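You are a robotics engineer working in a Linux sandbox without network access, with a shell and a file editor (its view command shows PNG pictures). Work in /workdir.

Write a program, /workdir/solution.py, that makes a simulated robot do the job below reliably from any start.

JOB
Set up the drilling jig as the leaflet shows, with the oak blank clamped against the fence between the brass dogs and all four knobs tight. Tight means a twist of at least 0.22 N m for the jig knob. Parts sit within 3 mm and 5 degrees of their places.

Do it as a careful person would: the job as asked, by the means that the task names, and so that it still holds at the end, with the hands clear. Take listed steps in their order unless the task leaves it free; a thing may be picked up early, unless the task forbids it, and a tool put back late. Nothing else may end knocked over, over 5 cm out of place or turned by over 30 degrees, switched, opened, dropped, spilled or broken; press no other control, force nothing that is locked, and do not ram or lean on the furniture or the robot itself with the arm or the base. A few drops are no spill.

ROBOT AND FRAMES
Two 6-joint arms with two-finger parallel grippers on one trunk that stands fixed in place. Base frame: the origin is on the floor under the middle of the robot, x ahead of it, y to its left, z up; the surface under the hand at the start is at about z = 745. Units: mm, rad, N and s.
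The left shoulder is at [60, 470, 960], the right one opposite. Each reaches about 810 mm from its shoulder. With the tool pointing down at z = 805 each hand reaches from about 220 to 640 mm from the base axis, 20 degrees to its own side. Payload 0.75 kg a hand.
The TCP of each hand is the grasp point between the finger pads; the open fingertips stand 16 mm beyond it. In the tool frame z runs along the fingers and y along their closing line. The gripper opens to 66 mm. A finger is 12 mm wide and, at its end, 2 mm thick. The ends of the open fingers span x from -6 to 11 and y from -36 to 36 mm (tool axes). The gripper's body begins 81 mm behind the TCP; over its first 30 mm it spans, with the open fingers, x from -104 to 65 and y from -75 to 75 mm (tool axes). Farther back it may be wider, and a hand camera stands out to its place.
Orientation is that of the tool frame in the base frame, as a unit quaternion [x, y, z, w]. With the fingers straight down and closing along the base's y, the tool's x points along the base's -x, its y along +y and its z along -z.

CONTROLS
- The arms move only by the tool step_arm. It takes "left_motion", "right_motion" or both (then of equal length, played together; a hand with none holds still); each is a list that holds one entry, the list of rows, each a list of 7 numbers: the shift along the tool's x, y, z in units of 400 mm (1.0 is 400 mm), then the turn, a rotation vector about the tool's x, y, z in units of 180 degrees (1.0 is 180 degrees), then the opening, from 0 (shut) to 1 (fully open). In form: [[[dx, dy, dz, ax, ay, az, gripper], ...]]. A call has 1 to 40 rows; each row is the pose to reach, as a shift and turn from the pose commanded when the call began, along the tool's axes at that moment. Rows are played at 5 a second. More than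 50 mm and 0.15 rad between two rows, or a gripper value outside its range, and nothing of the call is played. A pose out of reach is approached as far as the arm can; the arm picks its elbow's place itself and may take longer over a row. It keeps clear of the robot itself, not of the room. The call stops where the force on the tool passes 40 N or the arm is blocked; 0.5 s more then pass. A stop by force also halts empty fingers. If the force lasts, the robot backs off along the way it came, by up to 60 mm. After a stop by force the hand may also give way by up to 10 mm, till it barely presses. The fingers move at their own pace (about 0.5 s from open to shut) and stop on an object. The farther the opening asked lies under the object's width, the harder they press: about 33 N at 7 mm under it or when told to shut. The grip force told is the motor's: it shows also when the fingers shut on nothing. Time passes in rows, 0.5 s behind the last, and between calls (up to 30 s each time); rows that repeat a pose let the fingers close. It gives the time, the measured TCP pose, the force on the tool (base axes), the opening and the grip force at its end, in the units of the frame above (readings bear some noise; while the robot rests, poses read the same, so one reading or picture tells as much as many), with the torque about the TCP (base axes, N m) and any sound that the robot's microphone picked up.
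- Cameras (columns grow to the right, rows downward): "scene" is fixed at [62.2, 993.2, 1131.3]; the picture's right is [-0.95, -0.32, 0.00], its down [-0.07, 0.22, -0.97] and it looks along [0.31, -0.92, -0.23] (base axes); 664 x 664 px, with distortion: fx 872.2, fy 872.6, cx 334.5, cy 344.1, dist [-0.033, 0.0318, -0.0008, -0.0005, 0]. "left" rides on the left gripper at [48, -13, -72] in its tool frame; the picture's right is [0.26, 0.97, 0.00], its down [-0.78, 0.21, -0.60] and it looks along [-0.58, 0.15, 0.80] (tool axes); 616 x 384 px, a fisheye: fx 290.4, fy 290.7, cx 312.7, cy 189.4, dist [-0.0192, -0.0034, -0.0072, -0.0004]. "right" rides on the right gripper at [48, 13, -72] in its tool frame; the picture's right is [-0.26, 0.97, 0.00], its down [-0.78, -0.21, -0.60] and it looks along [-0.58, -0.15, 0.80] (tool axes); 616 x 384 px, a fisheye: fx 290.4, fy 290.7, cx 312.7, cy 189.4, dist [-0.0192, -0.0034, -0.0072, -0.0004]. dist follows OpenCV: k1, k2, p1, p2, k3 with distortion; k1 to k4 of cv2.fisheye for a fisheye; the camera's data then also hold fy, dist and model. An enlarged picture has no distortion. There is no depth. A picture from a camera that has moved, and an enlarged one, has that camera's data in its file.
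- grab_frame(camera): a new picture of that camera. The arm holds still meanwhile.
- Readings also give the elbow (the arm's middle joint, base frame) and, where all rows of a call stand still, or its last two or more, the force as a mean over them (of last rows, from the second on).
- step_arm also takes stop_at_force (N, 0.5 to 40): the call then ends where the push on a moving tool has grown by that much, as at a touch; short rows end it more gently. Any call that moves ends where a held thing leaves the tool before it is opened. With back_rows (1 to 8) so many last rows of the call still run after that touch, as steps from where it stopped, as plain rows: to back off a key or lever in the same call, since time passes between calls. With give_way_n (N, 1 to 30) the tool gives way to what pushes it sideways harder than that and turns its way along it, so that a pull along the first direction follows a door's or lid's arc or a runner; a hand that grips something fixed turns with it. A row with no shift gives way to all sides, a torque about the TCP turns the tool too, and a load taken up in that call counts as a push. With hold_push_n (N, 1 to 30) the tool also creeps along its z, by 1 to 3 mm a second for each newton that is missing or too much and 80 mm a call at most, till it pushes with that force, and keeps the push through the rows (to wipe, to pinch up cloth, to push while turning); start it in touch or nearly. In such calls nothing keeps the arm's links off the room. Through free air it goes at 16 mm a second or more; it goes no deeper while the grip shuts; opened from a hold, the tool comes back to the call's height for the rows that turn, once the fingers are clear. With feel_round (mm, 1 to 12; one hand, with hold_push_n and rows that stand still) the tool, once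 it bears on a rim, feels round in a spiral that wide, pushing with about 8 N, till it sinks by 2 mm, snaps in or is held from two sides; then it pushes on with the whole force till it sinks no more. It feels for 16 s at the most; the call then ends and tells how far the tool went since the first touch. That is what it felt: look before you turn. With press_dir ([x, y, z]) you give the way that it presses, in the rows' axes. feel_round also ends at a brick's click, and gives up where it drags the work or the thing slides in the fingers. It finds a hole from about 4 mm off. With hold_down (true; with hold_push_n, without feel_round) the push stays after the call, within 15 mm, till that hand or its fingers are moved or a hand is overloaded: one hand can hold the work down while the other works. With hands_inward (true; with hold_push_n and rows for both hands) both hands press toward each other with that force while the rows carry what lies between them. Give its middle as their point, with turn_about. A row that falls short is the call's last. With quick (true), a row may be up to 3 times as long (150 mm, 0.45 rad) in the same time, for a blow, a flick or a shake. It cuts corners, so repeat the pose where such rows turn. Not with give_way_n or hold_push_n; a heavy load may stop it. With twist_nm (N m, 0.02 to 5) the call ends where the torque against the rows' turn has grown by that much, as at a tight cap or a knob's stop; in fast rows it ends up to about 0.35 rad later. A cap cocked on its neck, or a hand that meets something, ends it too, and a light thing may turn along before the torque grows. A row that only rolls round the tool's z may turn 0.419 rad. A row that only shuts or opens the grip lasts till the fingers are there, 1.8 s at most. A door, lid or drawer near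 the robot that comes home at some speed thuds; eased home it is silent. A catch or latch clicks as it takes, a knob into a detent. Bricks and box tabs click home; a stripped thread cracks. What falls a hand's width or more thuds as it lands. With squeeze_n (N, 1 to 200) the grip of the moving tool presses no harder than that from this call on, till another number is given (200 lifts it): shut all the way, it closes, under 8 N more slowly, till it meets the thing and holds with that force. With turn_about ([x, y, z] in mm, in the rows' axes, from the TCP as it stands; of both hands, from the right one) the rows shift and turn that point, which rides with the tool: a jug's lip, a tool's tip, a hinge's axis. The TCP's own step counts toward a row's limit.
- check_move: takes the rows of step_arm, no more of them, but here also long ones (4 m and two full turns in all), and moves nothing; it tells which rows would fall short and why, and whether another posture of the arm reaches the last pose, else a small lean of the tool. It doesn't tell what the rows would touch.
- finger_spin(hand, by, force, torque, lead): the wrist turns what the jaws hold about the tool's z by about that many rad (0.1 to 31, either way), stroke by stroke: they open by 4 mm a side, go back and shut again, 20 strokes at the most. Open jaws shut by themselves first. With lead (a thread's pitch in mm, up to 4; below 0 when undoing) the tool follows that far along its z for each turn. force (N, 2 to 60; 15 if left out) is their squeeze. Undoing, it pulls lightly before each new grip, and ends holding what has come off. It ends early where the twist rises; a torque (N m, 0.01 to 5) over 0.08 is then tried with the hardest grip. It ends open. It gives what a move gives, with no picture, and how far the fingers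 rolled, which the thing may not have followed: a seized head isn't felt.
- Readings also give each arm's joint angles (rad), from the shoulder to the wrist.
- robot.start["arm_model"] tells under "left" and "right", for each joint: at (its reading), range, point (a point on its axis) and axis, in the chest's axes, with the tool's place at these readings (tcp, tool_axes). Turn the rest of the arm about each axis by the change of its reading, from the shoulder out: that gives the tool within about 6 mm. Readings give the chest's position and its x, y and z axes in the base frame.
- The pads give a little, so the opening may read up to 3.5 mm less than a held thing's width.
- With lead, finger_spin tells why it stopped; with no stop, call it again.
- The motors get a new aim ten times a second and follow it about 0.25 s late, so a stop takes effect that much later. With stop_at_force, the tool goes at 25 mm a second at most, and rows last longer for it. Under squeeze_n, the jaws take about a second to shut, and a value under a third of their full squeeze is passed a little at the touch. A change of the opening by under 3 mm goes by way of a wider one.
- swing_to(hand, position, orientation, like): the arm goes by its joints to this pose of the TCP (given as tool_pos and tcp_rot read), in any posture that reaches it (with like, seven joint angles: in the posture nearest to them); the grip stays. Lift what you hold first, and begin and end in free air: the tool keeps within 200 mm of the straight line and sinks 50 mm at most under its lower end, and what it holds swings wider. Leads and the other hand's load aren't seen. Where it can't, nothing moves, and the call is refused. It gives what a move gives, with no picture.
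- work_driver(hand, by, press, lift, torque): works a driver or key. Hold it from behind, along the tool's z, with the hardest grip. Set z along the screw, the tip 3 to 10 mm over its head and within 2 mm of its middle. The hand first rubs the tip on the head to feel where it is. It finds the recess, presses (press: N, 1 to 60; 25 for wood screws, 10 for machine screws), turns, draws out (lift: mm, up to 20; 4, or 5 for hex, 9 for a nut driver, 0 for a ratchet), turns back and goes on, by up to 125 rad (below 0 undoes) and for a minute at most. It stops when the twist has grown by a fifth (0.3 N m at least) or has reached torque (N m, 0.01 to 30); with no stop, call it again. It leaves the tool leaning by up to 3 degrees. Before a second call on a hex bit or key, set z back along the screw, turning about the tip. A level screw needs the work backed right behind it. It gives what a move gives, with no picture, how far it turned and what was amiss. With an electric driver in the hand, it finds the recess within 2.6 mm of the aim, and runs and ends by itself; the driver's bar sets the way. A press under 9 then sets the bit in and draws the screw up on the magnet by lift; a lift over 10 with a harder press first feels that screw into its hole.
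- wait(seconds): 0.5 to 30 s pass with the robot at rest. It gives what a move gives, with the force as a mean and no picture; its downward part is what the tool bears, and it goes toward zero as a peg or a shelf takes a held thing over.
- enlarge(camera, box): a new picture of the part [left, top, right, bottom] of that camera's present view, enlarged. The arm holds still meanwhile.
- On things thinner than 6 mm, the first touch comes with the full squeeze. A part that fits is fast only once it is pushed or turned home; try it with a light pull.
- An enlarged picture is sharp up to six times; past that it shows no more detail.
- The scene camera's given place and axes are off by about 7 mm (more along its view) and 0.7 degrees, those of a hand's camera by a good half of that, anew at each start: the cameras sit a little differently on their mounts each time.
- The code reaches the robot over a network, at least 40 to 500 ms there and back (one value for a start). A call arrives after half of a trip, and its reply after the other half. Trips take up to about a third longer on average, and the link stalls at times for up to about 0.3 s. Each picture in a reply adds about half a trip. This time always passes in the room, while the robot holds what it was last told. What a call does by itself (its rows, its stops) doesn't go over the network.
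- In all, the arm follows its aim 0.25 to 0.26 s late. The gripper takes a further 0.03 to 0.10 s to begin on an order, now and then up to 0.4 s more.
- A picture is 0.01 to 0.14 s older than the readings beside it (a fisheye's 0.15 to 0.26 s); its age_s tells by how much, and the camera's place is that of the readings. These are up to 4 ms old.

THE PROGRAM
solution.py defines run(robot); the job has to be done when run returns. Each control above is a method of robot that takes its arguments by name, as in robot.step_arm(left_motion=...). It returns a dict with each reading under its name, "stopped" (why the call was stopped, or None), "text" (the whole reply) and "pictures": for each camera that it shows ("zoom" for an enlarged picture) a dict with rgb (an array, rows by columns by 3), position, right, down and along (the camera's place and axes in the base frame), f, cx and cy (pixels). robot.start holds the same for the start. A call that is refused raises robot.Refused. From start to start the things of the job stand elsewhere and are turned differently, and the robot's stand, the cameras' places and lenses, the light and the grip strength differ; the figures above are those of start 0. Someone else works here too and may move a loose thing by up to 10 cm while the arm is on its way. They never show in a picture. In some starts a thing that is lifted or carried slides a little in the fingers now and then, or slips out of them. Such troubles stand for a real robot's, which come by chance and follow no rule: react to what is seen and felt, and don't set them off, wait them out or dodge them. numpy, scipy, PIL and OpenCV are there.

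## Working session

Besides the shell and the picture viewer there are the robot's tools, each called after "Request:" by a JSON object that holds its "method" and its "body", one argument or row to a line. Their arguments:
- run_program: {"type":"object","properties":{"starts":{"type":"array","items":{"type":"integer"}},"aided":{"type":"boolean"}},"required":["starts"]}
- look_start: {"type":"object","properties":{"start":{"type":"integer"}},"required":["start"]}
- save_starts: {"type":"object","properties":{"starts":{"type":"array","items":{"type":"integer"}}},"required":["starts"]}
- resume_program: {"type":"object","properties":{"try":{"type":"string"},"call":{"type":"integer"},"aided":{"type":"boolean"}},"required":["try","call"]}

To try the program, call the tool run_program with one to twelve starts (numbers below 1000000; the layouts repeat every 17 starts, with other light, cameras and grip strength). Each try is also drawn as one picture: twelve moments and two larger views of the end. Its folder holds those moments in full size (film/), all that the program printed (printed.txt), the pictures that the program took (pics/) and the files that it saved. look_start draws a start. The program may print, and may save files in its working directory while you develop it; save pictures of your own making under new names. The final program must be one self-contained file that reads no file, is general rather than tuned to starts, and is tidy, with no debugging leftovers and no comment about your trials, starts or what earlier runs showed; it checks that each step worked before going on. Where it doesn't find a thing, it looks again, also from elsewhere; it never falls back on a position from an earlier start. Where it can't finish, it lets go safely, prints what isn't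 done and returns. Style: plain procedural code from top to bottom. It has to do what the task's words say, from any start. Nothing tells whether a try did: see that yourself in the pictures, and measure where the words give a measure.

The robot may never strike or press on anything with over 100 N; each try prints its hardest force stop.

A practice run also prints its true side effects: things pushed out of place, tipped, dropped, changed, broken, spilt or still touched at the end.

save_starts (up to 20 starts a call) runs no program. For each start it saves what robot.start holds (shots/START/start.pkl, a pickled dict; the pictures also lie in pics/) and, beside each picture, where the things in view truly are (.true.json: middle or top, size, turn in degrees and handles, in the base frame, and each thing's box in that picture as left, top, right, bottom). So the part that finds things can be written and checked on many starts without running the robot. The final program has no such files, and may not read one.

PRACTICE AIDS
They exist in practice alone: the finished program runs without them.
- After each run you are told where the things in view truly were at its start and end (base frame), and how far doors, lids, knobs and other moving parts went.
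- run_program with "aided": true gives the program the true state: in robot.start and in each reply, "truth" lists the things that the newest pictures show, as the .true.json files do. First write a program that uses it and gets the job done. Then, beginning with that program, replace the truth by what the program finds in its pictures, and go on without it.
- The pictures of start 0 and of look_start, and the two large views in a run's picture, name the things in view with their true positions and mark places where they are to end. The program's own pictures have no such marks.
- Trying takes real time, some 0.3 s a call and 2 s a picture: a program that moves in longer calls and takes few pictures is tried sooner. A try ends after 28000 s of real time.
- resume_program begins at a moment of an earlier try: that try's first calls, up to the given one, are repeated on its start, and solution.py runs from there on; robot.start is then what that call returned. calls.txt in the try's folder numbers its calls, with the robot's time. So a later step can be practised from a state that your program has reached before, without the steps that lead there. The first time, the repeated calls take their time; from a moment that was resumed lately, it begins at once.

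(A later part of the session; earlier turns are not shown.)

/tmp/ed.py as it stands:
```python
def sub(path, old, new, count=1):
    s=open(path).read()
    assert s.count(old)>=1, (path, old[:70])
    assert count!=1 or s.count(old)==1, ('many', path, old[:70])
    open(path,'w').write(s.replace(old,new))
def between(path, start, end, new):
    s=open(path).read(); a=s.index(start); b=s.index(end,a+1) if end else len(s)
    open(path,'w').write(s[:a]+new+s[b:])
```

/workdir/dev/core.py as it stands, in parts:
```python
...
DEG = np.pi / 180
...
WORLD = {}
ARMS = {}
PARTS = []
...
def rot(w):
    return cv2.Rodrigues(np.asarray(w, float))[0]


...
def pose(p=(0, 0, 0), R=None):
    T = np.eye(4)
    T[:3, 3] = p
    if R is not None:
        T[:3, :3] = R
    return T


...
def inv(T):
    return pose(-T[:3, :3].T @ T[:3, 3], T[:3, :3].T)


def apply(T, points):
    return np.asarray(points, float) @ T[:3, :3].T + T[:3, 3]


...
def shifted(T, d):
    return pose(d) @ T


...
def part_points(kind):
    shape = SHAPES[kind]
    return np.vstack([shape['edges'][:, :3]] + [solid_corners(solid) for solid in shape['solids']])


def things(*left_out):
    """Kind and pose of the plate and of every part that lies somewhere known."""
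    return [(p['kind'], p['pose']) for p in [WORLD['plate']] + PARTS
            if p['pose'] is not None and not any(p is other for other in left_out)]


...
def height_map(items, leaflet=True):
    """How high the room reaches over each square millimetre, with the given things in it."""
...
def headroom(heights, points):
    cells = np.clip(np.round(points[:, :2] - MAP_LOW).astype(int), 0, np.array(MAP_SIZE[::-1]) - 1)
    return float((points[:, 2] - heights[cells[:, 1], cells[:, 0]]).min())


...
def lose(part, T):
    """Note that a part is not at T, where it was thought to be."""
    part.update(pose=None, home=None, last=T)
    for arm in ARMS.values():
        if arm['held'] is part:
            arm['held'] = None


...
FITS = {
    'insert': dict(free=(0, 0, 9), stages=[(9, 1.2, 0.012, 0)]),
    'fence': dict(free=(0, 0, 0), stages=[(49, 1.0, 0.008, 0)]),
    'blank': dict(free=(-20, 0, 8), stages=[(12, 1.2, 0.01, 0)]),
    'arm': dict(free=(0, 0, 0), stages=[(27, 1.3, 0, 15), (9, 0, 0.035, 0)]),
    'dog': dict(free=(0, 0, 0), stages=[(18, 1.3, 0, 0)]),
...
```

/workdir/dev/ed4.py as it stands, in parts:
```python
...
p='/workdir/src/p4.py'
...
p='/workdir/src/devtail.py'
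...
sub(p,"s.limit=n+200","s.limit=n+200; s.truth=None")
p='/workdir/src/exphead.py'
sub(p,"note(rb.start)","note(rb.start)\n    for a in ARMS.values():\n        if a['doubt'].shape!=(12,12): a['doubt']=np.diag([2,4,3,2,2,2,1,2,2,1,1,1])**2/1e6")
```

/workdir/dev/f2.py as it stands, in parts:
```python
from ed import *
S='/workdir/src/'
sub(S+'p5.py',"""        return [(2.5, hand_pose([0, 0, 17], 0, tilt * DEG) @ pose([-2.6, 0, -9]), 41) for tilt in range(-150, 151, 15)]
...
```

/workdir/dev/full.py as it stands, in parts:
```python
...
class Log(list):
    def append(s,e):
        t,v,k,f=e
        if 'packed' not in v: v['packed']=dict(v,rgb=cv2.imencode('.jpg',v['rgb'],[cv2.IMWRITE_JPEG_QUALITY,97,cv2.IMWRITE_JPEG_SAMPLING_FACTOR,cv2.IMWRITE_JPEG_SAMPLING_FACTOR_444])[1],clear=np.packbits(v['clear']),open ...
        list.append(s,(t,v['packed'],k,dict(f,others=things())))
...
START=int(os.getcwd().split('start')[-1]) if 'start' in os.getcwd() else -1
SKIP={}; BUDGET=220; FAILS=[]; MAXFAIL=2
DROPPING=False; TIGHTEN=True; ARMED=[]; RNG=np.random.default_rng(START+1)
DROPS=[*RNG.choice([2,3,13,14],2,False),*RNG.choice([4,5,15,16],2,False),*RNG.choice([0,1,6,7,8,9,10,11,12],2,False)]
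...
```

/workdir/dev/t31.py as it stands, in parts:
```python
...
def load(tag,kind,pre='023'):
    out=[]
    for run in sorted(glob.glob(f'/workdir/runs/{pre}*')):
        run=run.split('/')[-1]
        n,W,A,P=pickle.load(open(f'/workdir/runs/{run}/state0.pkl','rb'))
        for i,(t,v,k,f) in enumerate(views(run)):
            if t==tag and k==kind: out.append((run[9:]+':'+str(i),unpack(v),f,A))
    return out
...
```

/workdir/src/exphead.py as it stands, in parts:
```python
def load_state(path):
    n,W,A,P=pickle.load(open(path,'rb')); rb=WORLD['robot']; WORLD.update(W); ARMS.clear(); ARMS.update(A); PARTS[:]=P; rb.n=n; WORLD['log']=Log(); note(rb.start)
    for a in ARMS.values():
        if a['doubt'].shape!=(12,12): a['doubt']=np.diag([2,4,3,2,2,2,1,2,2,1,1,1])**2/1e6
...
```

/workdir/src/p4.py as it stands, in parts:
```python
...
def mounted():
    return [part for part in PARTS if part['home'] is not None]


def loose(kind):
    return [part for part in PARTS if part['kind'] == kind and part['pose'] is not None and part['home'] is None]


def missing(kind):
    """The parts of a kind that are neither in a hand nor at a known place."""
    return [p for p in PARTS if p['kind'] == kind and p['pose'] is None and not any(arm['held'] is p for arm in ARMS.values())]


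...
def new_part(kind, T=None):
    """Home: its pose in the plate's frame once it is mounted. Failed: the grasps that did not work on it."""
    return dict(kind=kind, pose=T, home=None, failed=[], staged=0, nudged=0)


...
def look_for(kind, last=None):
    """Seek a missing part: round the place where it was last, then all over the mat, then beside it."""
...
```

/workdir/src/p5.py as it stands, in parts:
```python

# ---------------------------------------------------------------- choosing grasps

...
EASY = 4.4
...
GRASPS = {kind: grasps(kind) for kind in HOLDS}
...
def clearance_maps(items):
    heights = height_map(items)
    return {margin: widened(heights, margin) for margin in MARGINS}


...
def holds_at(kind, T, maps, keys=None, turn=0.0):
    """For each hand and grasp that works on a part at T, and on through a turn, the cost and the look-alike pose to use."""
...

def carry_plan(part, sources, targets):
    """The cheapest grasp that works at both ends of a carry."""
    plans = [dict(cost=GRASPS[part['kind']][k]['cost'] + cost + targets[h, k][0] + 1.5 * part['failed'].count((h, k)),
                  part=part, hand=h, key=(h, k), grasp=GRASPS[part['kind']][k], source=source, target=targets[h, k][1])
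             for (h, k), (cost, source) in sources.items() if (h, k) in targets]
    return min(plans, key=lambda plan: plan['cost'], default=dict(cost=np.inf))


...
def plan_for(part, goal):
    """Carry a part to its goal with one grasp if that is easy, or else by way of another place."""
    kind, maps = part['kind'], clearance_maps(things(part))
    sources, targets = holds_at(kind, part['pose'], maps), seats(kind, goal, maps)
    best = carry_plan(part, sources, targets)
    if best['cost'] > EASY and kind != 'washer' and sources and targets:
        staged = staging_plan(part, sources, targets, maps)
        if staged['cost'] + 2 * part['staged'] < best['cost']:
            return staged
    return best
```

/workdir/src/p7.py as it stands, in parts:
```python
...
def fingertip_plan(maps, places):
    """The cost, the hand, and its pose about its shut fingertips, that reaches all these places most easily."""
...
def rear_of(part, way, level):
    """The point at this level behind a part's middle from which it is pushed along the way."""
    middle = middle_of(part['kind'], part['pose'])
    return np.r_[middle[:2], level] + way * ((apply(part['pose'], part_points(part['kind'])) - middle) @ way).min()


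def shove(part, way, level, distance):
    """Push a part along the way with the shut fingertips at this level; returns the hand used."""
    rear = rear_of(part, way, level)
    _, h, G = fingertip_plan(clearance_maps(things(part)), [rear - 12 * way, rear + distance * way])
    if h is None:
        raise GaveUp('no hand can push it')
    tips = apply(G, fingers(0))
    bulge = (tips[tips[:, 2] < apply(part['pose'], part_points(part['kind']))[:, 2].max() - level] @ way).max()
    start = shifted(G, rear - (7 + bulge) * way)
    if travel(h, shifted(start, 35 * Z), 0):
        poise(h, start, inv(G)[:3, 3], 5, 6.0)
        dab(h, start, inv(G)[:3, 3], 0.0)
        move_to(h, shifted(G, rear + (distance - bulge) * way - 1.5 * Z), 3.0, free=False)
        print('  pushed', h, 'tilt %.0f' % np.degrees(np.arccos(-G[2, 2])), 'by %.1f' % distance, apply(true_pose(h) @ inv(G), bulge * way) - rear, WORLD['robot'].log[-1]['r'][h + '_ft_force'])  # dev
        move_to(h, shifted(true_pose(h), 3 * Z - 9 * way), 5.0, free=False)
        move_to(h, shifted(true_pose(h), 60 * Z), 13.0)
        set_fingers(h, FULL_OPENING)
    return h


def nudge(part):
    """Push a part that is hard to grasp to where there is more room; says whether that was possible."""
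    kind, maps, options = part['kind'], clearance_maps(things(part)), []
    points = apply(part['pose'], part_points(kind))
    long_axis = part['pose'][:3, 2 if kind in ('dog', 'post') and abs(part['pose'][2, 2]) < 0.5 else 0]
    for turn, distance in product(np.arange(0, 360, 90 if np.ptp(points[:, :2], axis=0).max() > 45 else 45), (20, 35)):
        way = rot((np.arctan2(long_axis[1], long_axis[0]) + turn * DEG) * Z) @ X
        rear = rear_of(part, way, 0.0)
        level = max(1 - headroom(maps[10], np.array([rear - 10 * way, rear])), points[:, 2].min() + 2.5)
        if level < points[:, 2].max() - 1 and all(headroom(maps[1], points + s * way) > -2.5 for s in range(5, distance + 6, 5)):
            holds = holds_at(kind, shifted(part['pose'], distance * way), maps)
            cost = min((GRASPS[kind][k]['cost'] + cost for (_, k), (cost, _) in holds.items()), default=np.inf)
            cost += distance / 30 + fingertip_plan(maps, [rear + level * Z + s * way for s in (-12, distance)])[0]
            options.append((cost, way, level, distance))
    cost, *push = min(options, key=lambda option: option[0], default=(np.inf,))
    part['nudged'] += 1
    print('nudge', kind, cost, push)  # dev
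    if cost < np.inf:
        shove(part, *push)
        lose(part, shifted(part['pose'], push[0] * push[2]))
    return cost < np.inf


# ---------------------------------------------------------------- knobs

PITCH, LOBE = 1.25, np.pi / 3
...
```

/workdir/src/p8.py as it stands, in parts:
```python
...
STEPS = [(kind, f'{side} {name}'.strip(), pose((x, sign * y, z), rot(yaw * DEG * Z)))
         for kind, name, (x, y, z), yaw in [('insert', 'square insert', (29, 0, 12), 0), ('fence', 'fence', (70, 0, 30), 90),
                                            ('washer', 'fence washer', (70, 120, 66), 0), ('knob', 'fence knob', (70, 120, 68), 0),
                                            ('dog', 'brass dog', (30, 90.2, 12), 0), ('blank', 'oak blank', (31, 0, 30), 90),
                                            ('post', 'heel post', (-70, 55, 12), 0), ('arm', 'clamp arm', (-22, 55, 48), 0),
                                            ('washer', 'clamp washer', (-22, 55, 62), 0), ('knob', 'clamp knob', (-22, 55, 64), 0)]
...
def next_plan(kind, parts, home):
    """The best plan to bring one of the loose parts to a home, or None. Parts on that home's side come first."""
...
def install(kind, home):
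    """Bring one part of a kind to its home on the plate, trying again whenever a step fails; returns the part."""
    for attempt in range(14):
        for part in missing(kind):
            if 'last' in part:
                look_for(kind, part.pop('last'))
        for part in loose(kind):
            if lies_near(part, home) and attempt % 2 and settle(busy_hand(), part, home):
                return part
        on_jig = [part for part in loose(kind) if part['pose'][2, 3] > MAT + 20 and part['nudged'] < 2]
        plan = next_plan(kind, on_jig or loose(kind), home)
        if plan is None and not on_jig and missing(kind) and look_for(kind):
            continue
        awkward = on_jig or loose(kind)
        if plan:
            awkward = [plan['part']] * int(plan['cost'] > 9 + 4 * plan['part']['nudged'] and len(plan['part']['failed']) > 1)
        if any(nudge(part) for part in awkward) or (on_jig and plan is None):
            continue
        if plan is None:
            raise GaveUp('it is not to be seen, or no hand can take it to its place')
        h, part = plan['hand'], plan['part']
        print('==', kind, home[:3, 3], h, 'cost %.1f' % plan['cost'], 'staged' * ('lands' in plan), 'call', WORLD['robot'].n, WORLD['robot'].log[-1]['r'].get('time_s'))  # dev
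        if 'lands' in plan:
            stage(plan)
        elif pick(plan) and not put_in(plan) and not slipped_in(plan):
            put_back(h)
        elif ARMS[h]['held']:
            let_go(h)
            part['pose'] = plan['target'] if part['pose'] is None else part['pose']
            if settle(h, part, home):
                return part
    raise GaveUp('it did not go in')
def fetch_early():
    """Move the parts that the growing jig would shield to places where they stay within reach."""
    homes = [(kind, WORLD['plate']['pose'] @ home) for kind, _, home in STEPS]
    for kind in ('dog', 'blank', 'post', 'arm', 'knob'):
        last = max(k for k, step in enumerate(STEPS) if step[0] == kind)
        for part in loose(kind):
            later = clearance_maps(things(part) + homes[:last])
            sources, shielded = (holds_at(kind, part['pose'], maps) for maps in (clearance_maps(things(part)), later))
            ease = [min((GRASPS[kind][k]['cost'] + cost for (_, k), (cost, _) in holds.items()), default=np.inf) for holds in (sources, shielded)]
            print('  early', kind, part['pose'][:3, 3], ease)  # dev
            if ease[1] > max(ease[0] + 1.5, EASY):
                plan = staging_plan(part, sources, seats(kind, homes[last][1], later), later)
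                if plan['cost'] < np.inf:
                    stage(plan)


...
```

```bash
cd /workdir/dev; cat > f3.py <<'EOF'
from ed import *
S='/workdir/src/'
sub(S+'p4.py',"""    \"\"\"Home: its pose in the plate's frame once it is mounted. Failed: the grasps that did not work on it.\"\"\"
    return dict(kind=kind, pose=T, home=None, failed=[], staged=0, nudged=0)""","""    \"\"\"Home: its pose in the plate's frame once it is mounted. Failed: the grasps that did not work on it.
    Pushes: the ways in which it was nudged.\"\"\"
    return dict(kind=kind, pose=T, home=None, failed=[], staged=0, pushes=[])""")
sub(S+'p5.py',"""def carry_plan(""","""def effort(kind, holds):
    \"\"\"The cost of the easiest of these holds.\"\"\"
    return min((GRASPS[kind][k]['cost'] + cost for (_, k), (cost, _) in holds.items()), default=np.inf)


def carry_plan(""")
sub(S+'p5.py',"if best['cost'] > EASY and kind != 'washer' and sources and targets:","if best['cost'] > (50 if kind == 'washer' else EASY) and sources and targets:")
sub(S+'p7.py',"""    _, h, G = fingertip_plan(clearance_maps(things(part)), [rear - 12 * way, rear + distance * way])""",
"""    _, h, G = fingertip_plan(clearance_maps(things(part)), [rear + 3 * Z + s * way for s in (-12, distance)])""")
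between(S+'p7.py',"def nudge(part):","# ------",'''def nudge(part):
    """Push a part that is hard to grasp to where there is more room; says whether that was possible."""
    kind, maps, options = part['kind'], clearance_maps(things(part)), [(np.inf, 0 * X, 0, 0)]
    points = apply(part['pose'], part_points(kind))
    bottom, top = points[:, 2].min(), points[:, 2].max()
    long_axis = part['pose'][:3, 2 if kind in ('dog', 'post') and abs(part['pose'][2, 2]) < 0.5 else 0]
    for turn, distance in product(np.arange(0, 360, 90 if np.ptp(points[:, :2], axis=0).max() > 50 else 30), (20, 35)):
        way = rot((np.arctan2(long_axis[1], long_axis[0]) + turn * DEG) * Z) @ X
        rear = rear_of(part, way, 0.0)
        ground = -headroom(maps[6], np.array([rear - 12 * way, rear - 5 * way]))
        level = min(max(ground + 2, bottom + 5), top - 3)
        if level > ground - 2 and all(headroom(maps[1], points + s * way) > -3.5 for s in range(5, distance + 6, 5)):
            cost = effort(kind, holds_at(kind, shifted(part['pose'], distance * way), maps))
            cost += distance / 30 + 2 * sum(way @ earlier > 0.9 for earlier in part['pushes'])
            options.append((cost + fingertip_plan(maps, [rear + (level + 3) * Z + s * way for s in (-12, distance)])[0], way, level, distance))
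    cost, way, level, distance = min(options, key=lambda option: option[0])
    part['pushes'].append(way)
    print('nudge', kind, cost, way, level, distance)  # dev
    if cost < np.inf:
        shove(part, way, level, distance)
        lose(part, shifted(part['pose'], distance * way))
    return cost < np.inf


''')
between(S+'p8.py',"        on_jig = [part for part","        if plan is None:\n            raise","""        strays = [part for part in loose(kind) if part['failed']]
        if any(len(part['pushes']) < 3 and not holds_at(kind, part['pose'], clearance_maps(things(part))) and nudge(part) for part in strays):
            continue
        plan = next_plan(kind, strays, home) or next_plan(kind, loose(kind), home)
        if plan is None and ((missing(kind) and look_for(kind)) or any(nudge(part) for part in loose(kind))):
            continue
""")
sub(S+'p8.py',"""        h, part = plan['hand'], plan['part']
        print('==',""","""        h, part = plan['hand'], plan['part']
        if len(part['failed']) > 1 and plan['cost'] > 9 + 4 * len(part['pushes']) + 6 * (kind == 'washer' or 'lands' in plan) and nudge(part):
            continue
        print('==',""")
sub(S+'p8.py',"for attempt in range(14):","for attempt in range(18):")
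sub(S+'p8.py',"""    \"\"\"Bring one part of a kind to its home on the plate, trying again whenever a step fails; returns the part.\"\"\"""",
"""    \"\"\"Bring one part of a kind to its home on the plate, trying again whenever a step fails; returns the part.
    One that has slipped away before is used first, since it may lie in the way of others.\"\"\"""")
sub(S+'p8.py',"""            ease = [min((GRASPS[kind][k]['cost'] + cost for (_, k), (cost, _) in holds.items()), default=np.inf) for holds in (sources, shielded)]
            print('  early', kind, part['pose'][:3, 3], ease)  # dev
            if ease[1] > max(ease[0] + 1.5, EASY):""","""            if effort(kind, shielded) > max(effort(kind, sources) + 1.5, EASY):""")
sub(S+'exphead.py',"    for a in ARMS.values():","    for p in PARTS+[WORLD['plate']]: p.setdefault('pushes',[])\n    for a in ARMS.values():")
EOF
python f3.py; ../src/build.sh; cat > t49.py <<'EOF'
from dv import *
import sys,time,io,contextlib
core.shove=lambda *a: None
for f in sorted(glob.glob('/workdir/runs/027_*')):
    st=max(int(x.split('state')[1][:-4]) for x in glob.glob(f+'/state*.pkl'))
    n,W,A,P=pickle.load(open(f'{f}/state{st}.pkl','rb')); WORLD.update(W); ARMS.update(A); PARTS[:]=P
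    for part in PARTS: part['pushes']=[]
    for part in loose('washer')+loose('knob'):
        if not part['failed']: continue
        kind=part['kind']; T=part['pose']; tilt=np.degrees(np.arccos(T[2,2]))
        if kind=='washer' and tilt<9:
            floor=-headroom(height_map(things(part)),T[None,:3,3]*[1,1,0]); part['pose']=pose([*T[:2,3],floor-0.7])
        maps=clearance_maps(things(part)); src=holds_at(kind,part['pose'],maps)
        print(f[-7:],st,kind,T[:3,3].round(),'tilt %.0f'%tilt,'plate-rel',apply(inv(WORLD['plate']['pose']),T[:3,3]).round(),'effort %.1f'%effort(kind,src),end=' ')
        if not src: nudge(part)
        else: print('plans',[round(float(plan_for(part,WORLD['plate']['pose']@shifted(STEPS[k][2],FITS[kind]['free']))['cost']),1) for k in ((13,14) if kind=='washer' else (16,))])
EOF
python t49.py
```

```text
start34 16 washer [431.  13. 754.] tilt 4 plate-rel [-43. 180.  -2.] effort 6.4 plans [inf, 7.4]
start34 16 knob [ 434. -405.  756.] tilt 0 plate-rel [ -45. -237.   -0.] effort 0.1 plans [0.5]
start35 16 washer [537. -55. 756.] tilt 4 plate-rel [ 13. 172.   0.] effort 11.7 plans [inf, 15.6]
start35 16 washer [ 486. -408.  755.] tilt 7 plate-rel [ -31. -182.   -1.] effort 6.7 plans [inf, 7.2]
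start35 16 knob [ 520. -440.  766.] tilt 64 plate-rel [   4. -214.   10.] effort 2.6 plans [4.5]
start36 16 washer [396.  73. 755.] tilt 14 plate-rel [-79. 195.  -1.] effort 6.5 plans [inf, 13.5]
start36 16 knob [ 469. -318.  776.] tilt 90 plate-rel [  -4. -194.   20.] effort 2.8 plans [11.1]
start37 15 washer [515. -51. 786.] tilt 0 plate-rel [ 44. 118.  30.] effort inf nudge washer inf [0. 0. 0.] 0 0
start37 15 knob [ 467. -373.  756.] tilt 0 plate-rel [  -3. -204.    0.] effort 0.1 plans [0.5]
start38 16 washer [477.  10. 785.] tilt 5 plate-rel [-46.  82.  29.] effort 11.4 plans [inf, 15.5]
start39 16 knob [ 471. -217.  810.] tilt 177 plate-rel [  -1. -145.   54.] effort 3.0 plans [11.5]
start40 16 washer [ 583. -342.  756.] tilt 3 plate-rel [  60. -171.   -0.] effort 7.7 plans [inf, 8.3]
start40 16 knob [495. -42. 809.] tilt 180 plate-rel [-29. 129.  53.] effort 3.0 plans [11.4]
start41 16 washer [468.  -3. 755.] tilt 5 plate-rel [ -6. 169.  -1.] effort 7.6 plans [inf, 13.1]
start41 16 knob [ 517. -351.  779.] tilt 180 plate-rel [  43. -180.   23.] effort 2.8 plans [11.5]
start42 13 washer [ 394. -113.  757.] tilt 10 plate-rel [-127.  104.    1.] effort 7.0 plans [7.5, 7.5]
start42 13 washer [ 524. -378.  754.] tilt 5 plate-rel [  -1. -163.   -2.] effort 8.5 plans [9.1, 9.0]
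start42 13 knob [532. -95. 810.] tilt 180 plate-rel [ 11. 120.  54.] effort 3.0 plans [11.4]
start43 16 knob [499.  -7. 765.] tilt 53 plate-rel [ 24. 163.   9.] effort inf nudge knob inf [0. 0. 0.] 0 0
start44 16 washer [ 509. -169.  785.] tilt 0 plate-rel [-23.  -0.  29.] effort 7.7 plans [inf, 8.4]
start44 16 knob [ 472. -386.  755.] tilt 0 plate-rel [ -62. -218.   -1.] effort 0.0 plans [0.4]
```

```bash
cd /workdir/dev; timeout 500 python mock.py 0 14 2>&1 | tail -4 | cut -c1-200; cd ..; sed 's/^DROPPING=False; TIGHTEN=True/DROPPING=True; TIGHTEN=False/; s/MAXFAIL=2/MAXFAIL=3/' dev/full.py > solution.py
```

```text
/workdir/dev/full.py:1417: RuntimeWarning: invalid value encountered in arccos
  print('pick', kind, view['hand'], 'tilt %.0f' % np.degrees(np.arccos(-view['tool'][2, 2])), T[:3, 3], gap(T, found['pose'])[:3], 'match %.2f seen %.2f fill %.2f' % (found['match'], found['seen'], fi
0 cpu 36 robot 2921 calls 1535 Stopped at the right fence knob: dev abort. Not done: right fence knob, left brass dog, ri | staged ['knob', 'knob', 'knob'] [] [] []
14 cpu 24 robot 1494 calls 798 Stopped at the left fence knob: dev abort. Not done: left fence knob, right fence knob, le | staged ['insert', 'knob', 'knob'] [] [] []
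```

```bash
cd /workdir/dev; grep -n -i "knob\|see_at\|check_at\|start_thread" mock.py | cut -c1-260
```

```text
25:        if 'start_thread' in N and 'shoulder' in N and 'find_way_in' not in N: s.q[h]=ARMS[h]['q']
28:        if 'turn_knob' in N:
29:            L=names[N.index('turn_knob')].f_locals; a=min(L['start']-L['end'],s.left); s.left-=a; s.phase=L['start']-a if s.left>0 or a>0 else s.phase
31:        if 'start_thread' in N: s.left=37; s.phase=0
38:    if 'see_knob' in N and kind=='knob':
```

```bash
cd /workdir/dev; sed -n 15,48p mock.py | cut -c1-240
```

```text
        for row in rows:
            D=pose(np.array(row[:3])*400,rot(np.array(row[3:6])*np.pi)); d=gap(last,D); roll=length((inv(last)@D)[:2,2])<1e-6 and length(d[:3])<1e-3
            assert length(d[:3])<50 and length(d[3:])<(.419 if roll else .15),(d,roll); assert 0<=row[6]<=1; last=D
        f=sys._getframe(1)
        while f.f_code.co_name!='send': f=f.f_back
        q=f.f_locals['q']; assert np.all(q>LOW-.08) and np.all(q<HIGH+.08),q
        s.q[h]=q-ARMS[h]['lag'][:,0]; s.t+=len(rows)*.2+.8; s.rows+=len(rows)
        names=[]
        while f: names.append(f); f=f.f_back
        N=[f.f_code.co_name for f in names]
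        if 'start_thread' in N and 'shoulder' in N and 'find_way_in' not in N: s.q[h]=ARMS[h]['q']
        s.w[h]=rows[-1][6]*66
        if not s.w[h]: s.w[h]=35 if 'tighten' in N else ARMS[h]['held']['width']-1 if ARMS[h]['held'] else names[N.index('pick')].f_locals['width']-1 if 'pick' in N else 0
        if 'turn_knob' in N:
            L=names[N.index('turn_knob')].f_locals; a=min(L['start']-L['end'],s.left); s.left-=a; s.phase=L['start']-a if s.left>0 or a>0 else s.phase
            if s.left<=0 and 'twist_nm' in kw: return dict(s.reply(),stopped='twist')
        if 'start_thread' in N: s.left=37; s.phase=0
        return s.reply()
    def grab_frame(s,camera): s.t+=.5; return dict(s.reply(),pictures={camera:None})
    def swing_to(s,**kw): return s.reply()
def fake_fit(kind,start,views,*a,**k):
    f=sys._getframe(1); N=[]
    while f: N.append(f.f_code.co_name); f=f.f_back
    if 'see_knob' in N and kind=='knob':
        z=68 if start[0,3]>WORLD['plate']['pose'][0,3]+20 else 64
        start=pose([*start[:2,3],MAT+z+M.left/2/np.pi*1.25],rot(M.phase*Z))
    return dict(pose=start,match=1,good=100,seen=1,covariance=np.eye(6))
c.fit=fake_fit; c.filled=lambda *a:1; c.make_view=lambda h,p:dict(tool=true_pose(h),still=True,hand=h,camera=true_pose(h)@pose([48,0,-73])); c.keep_state=lambda k:0; c.BUDGET=1000; c.learn_lag=lambda *a:0
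for st in [int(a) for a in sys.argv[1:]]:
    n,W,A,P=pickle.load(open(f'det{st}.pkl','rb')); M=Mock(None); rb=Proxy(M); t0=time.time()
    def begin(robot):
        WORLD.clear(); WORLD.update(W,robot=robot,refuted=[]); ARMS.clear(); ARMS.update(A); PARTS[:]=[new_part(p['kind'],p['pose']) for p in P]
        for h,a in ARMS.items(): a['adrift']=False; a['lag'][:,1]=0; M.q[h]=a['q']
        robot.log.append(dict(r=M.reply()))
```

```bash
cd /workdir/dev; sed -i "s/if 'start_thread' in N and 'shoulder' in N and 'find_way_in' not in N/if 'start_thread' in N and 'poise' not in N and 'find_way_in' not in N/" mock.py; timeout 500 python mock.py 0 14 2>&1 | tail -2 | cut -c1-200
```

```text
0 cpu 22 robot 1296 calls 661 The jig is set up. | staged ['dog', 'dog', 'post', 'knob'] ['right 37 115', 'right 0 335', 'right 0 335', 'right 0 335'] [['right', '0']] []
14 cpu 15 robot 1291 calls 666 The jig is set up. | staged ['insert', 'dog', 'dog'] ['right 30 90', 'right 0 335', 'right 0 335', 'right 0 335'] [['right', '0']] []
```

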